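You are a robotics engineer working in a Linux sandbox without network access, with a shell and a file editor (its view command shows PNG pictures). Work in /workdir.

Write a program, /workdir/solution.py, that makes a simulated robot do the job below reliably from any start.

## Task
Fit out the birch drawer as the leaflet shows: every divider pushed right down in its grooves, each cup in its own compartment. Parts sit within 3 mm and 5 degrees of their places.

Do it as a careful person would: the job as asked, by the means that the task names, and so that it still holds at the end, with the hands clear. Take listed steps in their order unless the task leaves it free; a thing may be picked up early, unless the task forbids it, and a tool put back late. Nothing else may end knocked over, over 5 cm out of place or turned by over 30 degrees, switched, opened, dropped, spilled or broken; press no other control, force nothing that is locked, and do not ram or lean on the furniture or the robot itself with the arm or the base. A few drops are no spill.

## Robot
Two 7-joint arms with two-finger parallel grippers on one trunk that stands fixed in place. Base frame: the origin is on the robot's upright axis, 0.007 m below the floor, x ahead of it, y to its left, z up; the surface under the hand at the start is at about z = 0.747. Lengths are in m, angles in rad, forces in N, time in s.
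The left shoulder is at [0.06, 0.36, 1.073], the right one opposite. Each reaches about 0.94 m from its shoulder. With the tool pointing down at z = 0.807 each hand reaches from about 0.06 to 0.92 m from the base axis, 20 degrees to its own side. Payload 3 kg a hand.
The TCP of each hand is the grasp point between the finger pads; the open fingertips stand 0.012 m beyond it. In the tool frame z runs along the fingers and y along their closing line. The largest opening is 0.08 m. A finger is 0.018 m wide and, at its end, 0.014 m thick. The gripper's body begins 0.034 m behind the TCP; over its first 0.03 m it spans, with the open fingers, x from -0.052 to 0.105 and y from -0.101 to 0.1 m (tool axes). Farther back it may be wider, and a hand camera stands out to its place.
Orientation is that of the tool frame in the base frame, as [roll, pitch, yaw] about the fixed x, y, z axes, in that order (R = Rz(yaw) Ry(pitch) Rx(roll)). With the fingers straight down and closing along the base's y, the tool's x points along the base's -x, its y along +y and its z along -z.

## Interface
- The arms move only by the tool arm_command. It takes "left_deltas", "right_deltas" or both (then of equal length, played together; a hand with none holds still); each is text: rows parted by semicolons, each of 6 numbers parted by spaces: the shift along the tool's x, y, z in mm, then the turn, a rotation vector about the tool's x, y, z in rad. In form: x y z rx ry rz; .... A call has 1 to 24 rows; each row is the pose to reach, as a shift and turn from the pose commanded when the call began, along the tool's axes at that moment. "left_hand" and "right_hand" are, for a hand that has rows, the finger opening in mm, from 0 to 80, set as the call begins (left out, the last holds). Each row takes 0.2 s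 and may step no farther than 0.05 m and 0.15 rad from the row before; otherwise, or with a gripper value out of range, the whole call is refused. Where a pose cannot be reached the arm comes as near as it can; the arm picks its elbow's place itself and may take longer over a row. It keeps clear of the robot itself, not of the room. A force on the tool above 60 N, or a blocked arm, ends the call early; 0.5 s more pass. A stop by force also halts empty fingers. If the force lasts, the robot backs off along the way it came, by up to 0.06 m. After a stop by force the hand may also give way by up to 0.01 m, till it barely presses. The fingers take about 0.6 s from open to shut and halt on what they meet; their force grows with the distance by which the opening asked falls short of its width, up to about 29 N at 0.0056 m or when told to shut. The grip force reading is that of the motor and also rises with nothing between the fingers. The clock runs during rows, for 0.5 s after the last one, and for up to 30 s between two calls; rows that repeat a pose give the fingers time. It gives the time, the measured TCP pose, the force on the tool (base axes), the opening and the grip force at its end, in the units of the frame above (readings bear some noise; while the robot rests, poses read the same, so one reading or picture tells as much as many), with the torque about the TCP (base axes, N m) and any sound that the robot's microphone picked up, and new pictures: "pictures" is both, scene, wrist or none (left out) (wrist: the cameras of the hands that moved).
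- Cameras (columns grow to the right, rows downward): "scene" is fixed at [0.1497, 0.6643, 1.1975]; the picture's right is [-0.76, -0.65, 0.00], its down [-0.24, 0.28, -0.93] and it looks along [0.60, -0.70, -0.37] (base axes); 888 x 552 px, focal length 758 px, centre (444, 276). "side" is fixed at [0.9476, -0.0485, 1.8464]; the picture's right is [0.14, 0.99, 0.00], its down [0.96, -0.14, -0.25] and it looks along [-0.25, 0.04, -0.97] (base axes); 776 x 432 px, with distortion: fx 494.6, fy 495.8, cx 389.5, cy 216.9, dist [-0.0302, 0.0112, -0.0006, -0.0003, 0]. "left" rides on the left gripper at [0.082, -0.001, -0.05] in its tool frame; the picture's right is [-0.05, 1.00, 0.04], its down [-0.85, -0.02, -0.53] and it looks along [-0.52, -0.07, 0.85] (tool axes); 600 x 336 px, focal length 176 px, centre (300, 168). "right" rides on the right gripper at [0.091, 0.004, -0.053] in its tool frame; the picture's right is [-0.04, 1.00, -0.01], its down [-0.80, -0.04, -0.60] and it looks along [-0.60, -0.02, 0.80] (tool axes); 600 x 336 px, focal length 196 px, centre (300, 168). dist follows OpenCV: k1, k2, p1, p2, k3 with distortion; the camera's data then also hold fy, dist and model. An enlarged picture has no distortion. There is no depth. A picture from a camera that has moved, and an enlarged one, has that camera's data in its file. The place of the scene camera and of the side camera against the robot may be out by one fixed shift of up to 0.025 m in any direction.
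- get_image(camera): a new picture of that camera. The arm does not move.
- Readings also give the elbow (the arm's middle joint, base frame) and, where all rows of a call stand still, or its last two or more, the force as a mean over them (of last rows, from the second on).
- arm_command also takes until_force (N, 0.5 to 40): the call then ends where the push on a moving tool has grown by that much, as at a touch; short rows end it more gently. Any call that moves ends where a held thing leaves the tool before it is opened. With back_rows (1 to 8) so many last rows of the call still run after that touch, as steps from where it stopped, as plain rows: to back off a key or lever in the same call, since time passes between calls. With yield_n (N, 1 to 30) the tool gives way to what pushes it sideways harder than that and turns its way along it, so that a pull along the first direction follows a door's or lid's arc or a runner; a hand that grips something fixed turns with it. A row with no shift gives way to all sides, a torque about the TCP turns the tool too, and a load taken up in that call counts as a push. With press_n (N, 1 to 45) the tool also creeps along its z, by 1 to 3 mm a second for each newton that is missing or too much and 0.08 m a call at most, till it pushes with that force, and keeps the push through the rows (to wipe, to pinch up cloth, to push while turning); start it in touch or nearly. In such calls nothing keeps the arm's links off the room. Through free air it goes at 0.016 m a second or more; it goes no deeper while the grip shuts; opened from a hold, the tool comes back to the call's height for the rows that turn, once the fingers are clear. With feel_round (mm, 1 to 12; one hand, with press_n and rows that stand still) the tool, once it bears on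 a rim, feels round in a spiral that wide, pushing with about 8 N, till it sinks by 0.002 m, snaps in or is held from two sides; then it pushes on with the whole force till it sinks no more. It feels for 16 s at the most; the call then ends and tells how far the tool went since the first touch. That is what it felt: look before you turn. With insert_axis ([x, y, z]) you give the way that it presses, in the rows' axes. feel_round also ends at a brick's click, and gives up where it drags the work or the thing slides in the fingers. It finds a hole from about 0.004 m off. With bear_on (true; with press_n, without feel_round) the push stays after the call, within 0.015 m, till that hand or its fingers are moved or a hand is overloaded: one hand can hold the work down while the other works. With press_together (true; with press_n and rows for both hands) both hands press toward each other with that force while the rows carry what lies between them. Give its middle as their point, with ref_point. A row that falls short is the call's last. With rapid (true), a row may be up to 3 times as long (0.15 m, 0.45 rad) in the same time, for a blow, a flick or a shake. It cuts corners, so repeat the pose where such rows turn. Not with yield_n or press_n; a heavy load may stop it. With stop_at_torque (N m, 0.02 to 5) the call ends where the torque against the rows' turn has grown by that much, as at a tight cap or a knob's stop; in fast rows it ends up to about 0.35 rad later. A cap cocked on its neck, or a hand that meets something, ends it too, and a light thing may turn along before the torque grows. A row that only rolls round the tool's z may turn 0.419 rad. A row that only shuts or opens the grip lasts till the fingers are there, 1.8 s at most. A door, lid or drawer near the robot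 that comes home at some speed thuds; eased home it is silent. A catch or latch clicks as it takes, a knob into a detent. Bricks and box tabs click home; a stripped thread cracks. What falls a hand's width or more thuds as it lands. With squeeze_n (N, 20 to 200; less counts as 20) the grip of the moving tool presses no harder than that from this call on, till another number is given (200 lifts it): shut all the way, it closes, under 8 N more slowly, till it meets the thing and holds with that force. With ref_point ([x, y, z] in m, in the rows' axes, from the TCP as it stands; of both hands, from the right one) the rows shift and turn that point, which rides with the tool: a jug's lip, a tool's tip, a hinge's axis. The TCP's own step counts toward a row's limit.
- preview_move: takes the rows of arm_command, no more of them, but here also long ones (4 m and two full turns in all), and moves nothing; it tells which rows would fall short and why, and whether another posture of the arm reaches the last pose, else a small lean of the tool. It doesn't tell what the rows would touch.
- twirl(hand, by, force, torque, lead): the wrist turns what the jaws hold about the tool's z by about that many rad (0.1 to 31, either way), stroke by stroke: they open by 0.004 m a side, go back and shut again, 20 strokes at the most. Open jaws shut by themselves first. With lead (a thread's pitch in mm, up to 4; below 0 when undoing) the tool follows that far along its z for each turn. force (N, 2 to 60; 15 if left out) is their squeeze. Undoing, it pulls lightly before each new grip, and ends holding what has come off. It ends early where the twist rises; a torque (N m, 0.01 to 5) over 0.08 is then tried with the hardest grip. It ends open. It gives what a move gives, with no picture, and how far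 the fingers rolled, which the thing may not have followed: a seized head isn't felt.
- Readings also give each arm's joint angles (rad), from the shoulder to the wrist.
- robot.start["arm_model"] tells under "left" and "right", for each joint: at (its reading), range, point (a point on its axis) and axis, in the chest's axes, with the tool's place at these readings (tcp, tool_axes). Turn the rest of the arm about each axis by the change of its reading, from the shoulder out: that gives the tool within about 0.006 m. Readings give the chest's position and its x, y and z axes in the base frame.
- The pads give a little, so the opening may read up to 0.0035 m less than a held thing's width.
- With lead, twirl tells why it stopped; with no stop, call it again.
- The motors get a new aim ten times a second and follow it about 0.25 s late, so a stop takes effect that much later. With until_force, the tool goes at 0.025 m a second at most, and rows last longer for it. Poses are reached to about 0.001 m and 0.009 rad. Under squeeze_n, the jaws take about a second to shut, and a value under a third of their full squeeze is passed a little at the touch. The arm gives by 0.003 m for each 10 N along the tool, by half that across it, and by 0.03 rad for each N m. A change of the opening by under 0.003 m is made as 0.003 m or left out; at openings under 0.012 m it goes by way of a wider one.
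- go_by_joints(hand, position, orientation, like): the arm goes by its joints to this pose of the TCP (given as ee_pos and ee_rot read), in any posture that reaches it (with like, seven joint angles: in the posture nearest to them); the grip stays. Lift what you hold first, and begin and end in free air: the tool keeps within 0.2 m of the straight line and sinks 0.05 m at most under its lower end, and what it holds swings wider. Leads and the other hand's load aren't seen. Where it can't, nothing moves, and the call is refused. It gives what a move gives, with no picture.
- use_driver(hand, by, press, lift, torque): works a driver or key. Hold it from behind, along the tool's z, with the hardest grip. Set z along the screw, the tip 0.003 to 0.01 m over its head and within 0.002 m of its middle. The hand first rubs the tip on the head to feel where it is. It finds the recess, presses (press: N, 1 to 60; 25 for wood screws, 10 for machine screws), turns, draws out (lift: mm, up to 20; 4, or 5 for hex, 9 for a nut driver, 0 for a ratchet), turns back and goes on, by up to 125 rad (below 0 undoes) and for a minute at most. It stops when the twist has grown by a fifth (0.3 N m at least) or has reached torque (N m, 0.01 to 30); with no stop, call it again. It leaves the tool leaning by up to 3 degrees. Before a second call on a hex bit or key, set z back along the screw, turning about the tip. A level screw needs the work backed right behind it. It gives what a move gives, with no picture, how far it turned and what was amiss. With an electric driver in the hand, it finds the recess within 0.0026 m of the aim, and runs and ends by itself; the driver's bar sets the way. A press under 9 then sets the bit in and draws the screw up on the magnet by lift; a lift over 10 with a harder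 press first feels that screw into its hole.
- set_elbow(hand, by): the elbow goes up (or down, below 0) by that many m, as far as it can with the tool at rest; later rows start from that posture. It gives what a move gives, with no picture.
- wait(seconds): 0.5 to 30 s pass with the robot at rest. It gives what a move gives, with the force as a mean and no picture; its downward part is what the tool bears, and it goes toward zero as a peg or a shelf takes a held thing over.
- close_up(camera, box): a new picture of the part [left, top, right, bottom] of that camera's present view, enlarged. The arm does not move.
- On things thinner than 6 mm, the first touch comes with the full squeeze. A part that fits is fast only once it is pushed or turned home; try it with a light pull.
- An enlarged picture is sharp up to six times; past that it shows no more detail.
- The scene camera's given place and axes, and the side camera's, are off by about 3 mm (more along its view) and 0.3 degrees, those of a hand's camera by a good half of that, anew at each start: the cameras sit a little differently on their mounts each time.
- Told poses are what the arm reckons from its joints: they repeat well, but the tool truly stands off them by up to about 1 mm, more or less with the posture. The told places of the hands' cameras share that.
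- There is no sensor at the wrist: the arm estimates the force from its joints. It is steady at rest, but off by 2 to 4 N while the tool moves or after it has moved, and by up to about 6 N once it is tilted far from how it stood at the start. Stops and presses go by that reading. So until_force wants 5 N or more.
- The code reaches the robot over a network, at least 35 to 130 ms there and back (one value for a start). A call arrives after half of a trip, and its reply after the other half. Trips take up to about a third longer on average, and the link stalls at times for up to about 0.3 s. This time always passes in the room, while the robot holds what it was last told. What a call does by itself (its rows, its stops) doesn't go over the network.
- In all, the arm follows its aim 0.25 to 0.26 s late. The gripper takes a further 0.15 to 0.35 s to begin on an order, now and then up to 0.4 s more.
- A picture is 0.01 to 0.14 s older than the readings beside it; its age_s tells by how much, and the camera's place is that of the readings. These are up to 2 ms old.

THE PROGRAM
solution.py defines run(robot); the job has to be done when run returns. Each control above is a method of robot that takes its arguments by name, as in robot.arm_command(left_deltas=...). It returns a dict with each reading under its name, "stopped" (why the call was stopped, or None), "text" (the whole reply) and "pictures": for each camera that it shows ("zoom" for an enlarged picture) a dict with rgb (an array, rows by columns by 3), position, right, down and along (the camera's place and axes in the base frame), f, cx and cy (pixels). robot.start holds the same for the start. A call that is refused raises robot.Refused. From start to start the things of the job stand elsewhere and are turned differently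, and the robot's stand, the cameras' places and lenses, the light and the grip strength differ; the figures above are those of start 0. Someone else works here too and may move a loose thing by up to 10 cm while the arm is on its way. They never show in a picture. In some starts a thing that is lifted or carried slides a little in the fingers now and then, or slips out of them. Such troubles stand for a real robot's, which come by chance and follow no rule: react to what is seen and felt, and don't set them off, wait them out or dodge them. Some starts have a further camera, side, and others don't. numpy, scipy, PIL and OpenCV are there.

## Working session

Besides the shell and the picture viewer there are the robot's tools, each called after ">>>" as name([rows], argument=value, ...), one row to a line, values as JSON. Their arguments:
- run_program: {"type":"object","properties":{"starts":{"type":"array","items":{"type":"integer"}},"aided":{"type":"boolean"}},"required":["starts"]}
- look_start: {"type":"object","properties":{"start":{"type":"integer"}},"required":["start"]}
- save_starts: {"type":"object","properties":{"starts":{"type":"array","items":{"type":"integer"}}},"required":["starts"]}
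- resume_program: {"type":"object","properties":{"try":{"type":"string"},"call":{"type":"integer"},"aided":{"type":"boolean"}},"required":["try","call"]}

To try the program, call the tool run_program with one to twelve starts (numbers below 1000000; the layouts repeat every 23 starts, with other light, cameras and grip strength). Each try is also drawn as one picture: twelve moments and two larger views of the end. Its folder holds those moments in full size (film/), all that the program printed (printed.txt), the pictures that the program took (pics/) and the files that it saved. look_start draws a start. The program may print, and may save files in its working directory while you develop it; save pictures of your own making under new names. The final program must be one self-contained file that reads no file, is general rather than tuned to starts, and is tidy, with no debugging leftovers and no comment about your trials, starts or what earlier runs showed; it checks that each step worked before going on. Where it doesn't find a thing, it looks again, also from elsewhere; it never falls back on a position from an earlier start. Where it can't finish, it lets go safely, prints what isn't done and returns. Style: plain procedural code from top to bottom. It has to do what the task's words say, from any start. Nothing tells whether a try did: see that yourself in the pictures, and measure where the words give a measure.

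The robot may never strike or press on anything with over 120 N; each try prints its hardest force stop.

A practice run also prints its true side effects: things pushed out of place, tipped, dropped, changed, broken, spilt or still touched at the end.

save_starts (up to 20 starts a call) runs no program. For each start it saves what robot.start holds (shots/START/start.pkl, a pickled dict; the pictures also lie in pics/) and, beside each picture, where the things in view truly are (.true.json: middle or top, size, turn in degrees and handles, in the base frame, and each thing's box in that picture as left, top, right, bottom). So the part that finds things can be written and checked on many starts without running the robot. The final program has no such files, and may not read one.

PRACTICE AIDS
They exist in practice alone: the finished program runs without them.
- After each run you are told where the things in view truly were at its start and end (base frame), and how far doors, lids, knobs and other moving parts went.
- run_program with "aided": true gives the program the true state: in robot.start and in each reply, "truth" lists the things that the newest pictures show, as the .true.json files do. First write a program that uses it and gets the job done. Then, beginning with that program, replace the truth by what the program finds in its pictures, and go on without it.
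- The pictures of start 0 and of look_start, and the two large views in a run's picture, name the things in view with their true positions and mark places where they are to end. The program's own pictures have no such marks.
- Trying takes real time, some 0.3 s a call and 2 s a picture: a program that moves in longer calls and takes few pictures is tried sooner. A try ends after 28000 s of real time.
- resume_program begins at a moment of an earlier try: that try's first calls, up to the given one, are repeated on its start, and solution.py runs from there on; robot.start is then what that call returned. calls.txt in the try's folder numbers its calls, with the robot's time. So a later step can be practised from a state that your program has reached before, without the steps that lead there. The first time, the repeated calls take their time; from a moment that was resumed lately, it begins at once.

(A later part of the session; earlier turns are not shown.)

View /workdir/dev/a6.png

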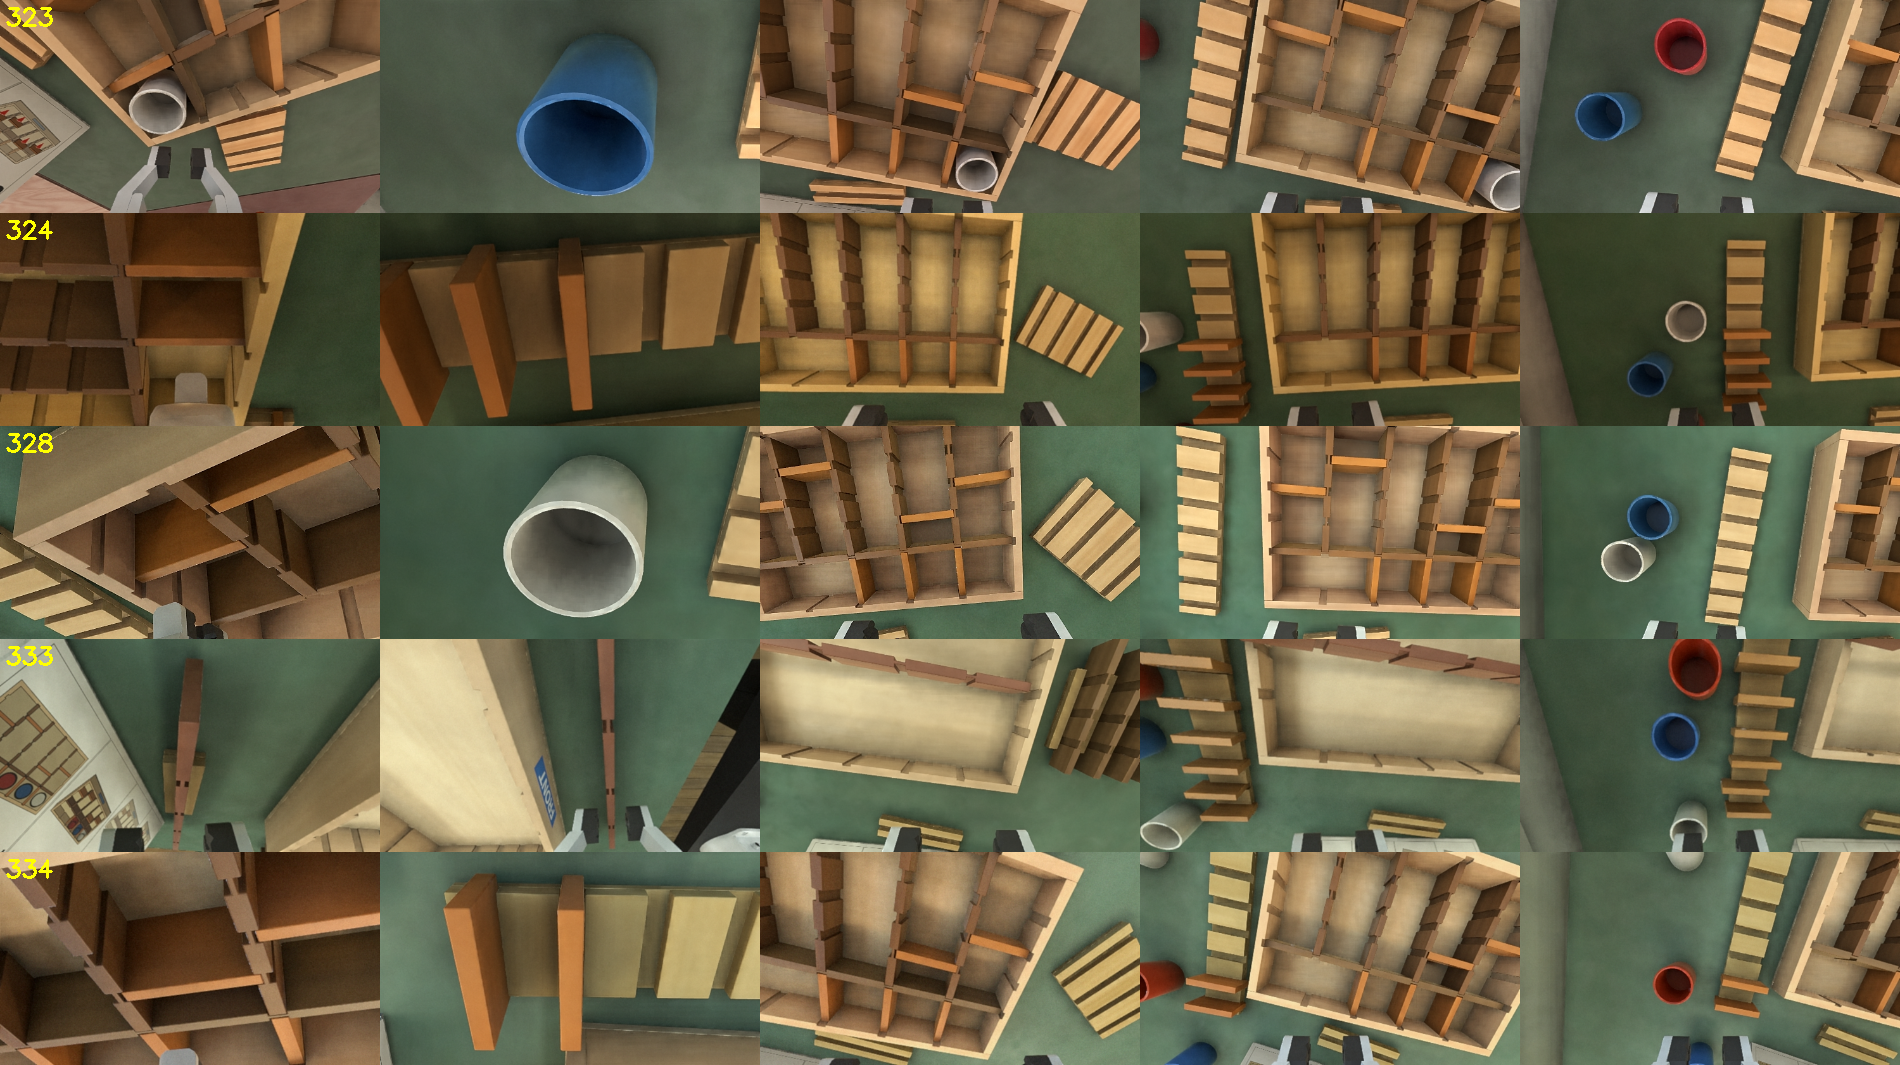

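```bash
cd /workdir; cmp solution.py runs/071_start335/solution.py && echo same; python3 dev/lint.py; grep -n "#" solution.py | grep -v "# -----" | cut -c1-150; grep -n "print(\|^import\|^from\|pickle\|imwrite" solution.py | cut -c1-140
```

```text
same
unused local width in finger_boxes
unused local parts in finger_boxes
unused local step in lattice
unused local floor in learn_colours
unused local blend in weigh_colours
unused local usual in weigh_colours
unused local rim in blueness
unused local views in name_cups
unused local views in sunken_poses
unused local give in sunken_poses
unused local spacing in box_points
unused local thing in others
unused local goal in alike
unused local free in alike
unused local farthest in rest_places
unused local points in rest_places
unused local places in passing
unused local around in press
unused globals {'run'}
max line 152
15:# The arms.
21:# Balls (x, y, z, radius) round the fingers, the hand, its camera and the wrist, in the tool's axes.
25:# The edges of a shut finger that its camera sees, in the tool's axes.
29:# About how high the work lies; the true height is measured.
32:# Nothing is put down nearer to the robot than this.
35:# The kit at its nominal size; the real size is this times a measured scale.
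46:# How much wider than a thing the fingers open to take it and to let it go.
50:# Walls thinner than this are held gently.
53:# Where a board can be taken, counted from its middle.
197:        # The commanded pose is not told: it is averaged from where the free arm comes to rest.
725:        # One view leaves the distance open: a nearer one picks it along that view's rays.
733:            # The grooves in the side walls tell which way round it stands.
1143:# A set of grips is: their costs, the width between the pads, the tool in the thing's axes
1144:# as the fingers shut, and the tool in these axes once the thing hangs free between the pads.
1649:    # A tight groove stops a board just under its mouth; a second, firmer push tells that from a miss.
1696:            # A tight divider goes down more easily end by end.
1:from functools import cache, partial
2:from itertools import permutations
4:import cv2
5:import numpy as np
6:from numpy.linalg import inv, norm
7:from scipy.ndimage import gaussian_filter
8:from scipy.spatial import ConvexHull
9:from scipy.spatial.distance import cdist
10:from scipy.spatial.transform import Rotation
1886:            print('%s: %s; looking again.' % (name, setback))
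1919:        print('Stopped: %s. Not done: %s.' % (trouble, ', '.join(step[0] for step in open_steps()) or 'the last check'))
1923:        print('The hands are not clear: %s.' % trouble)
```

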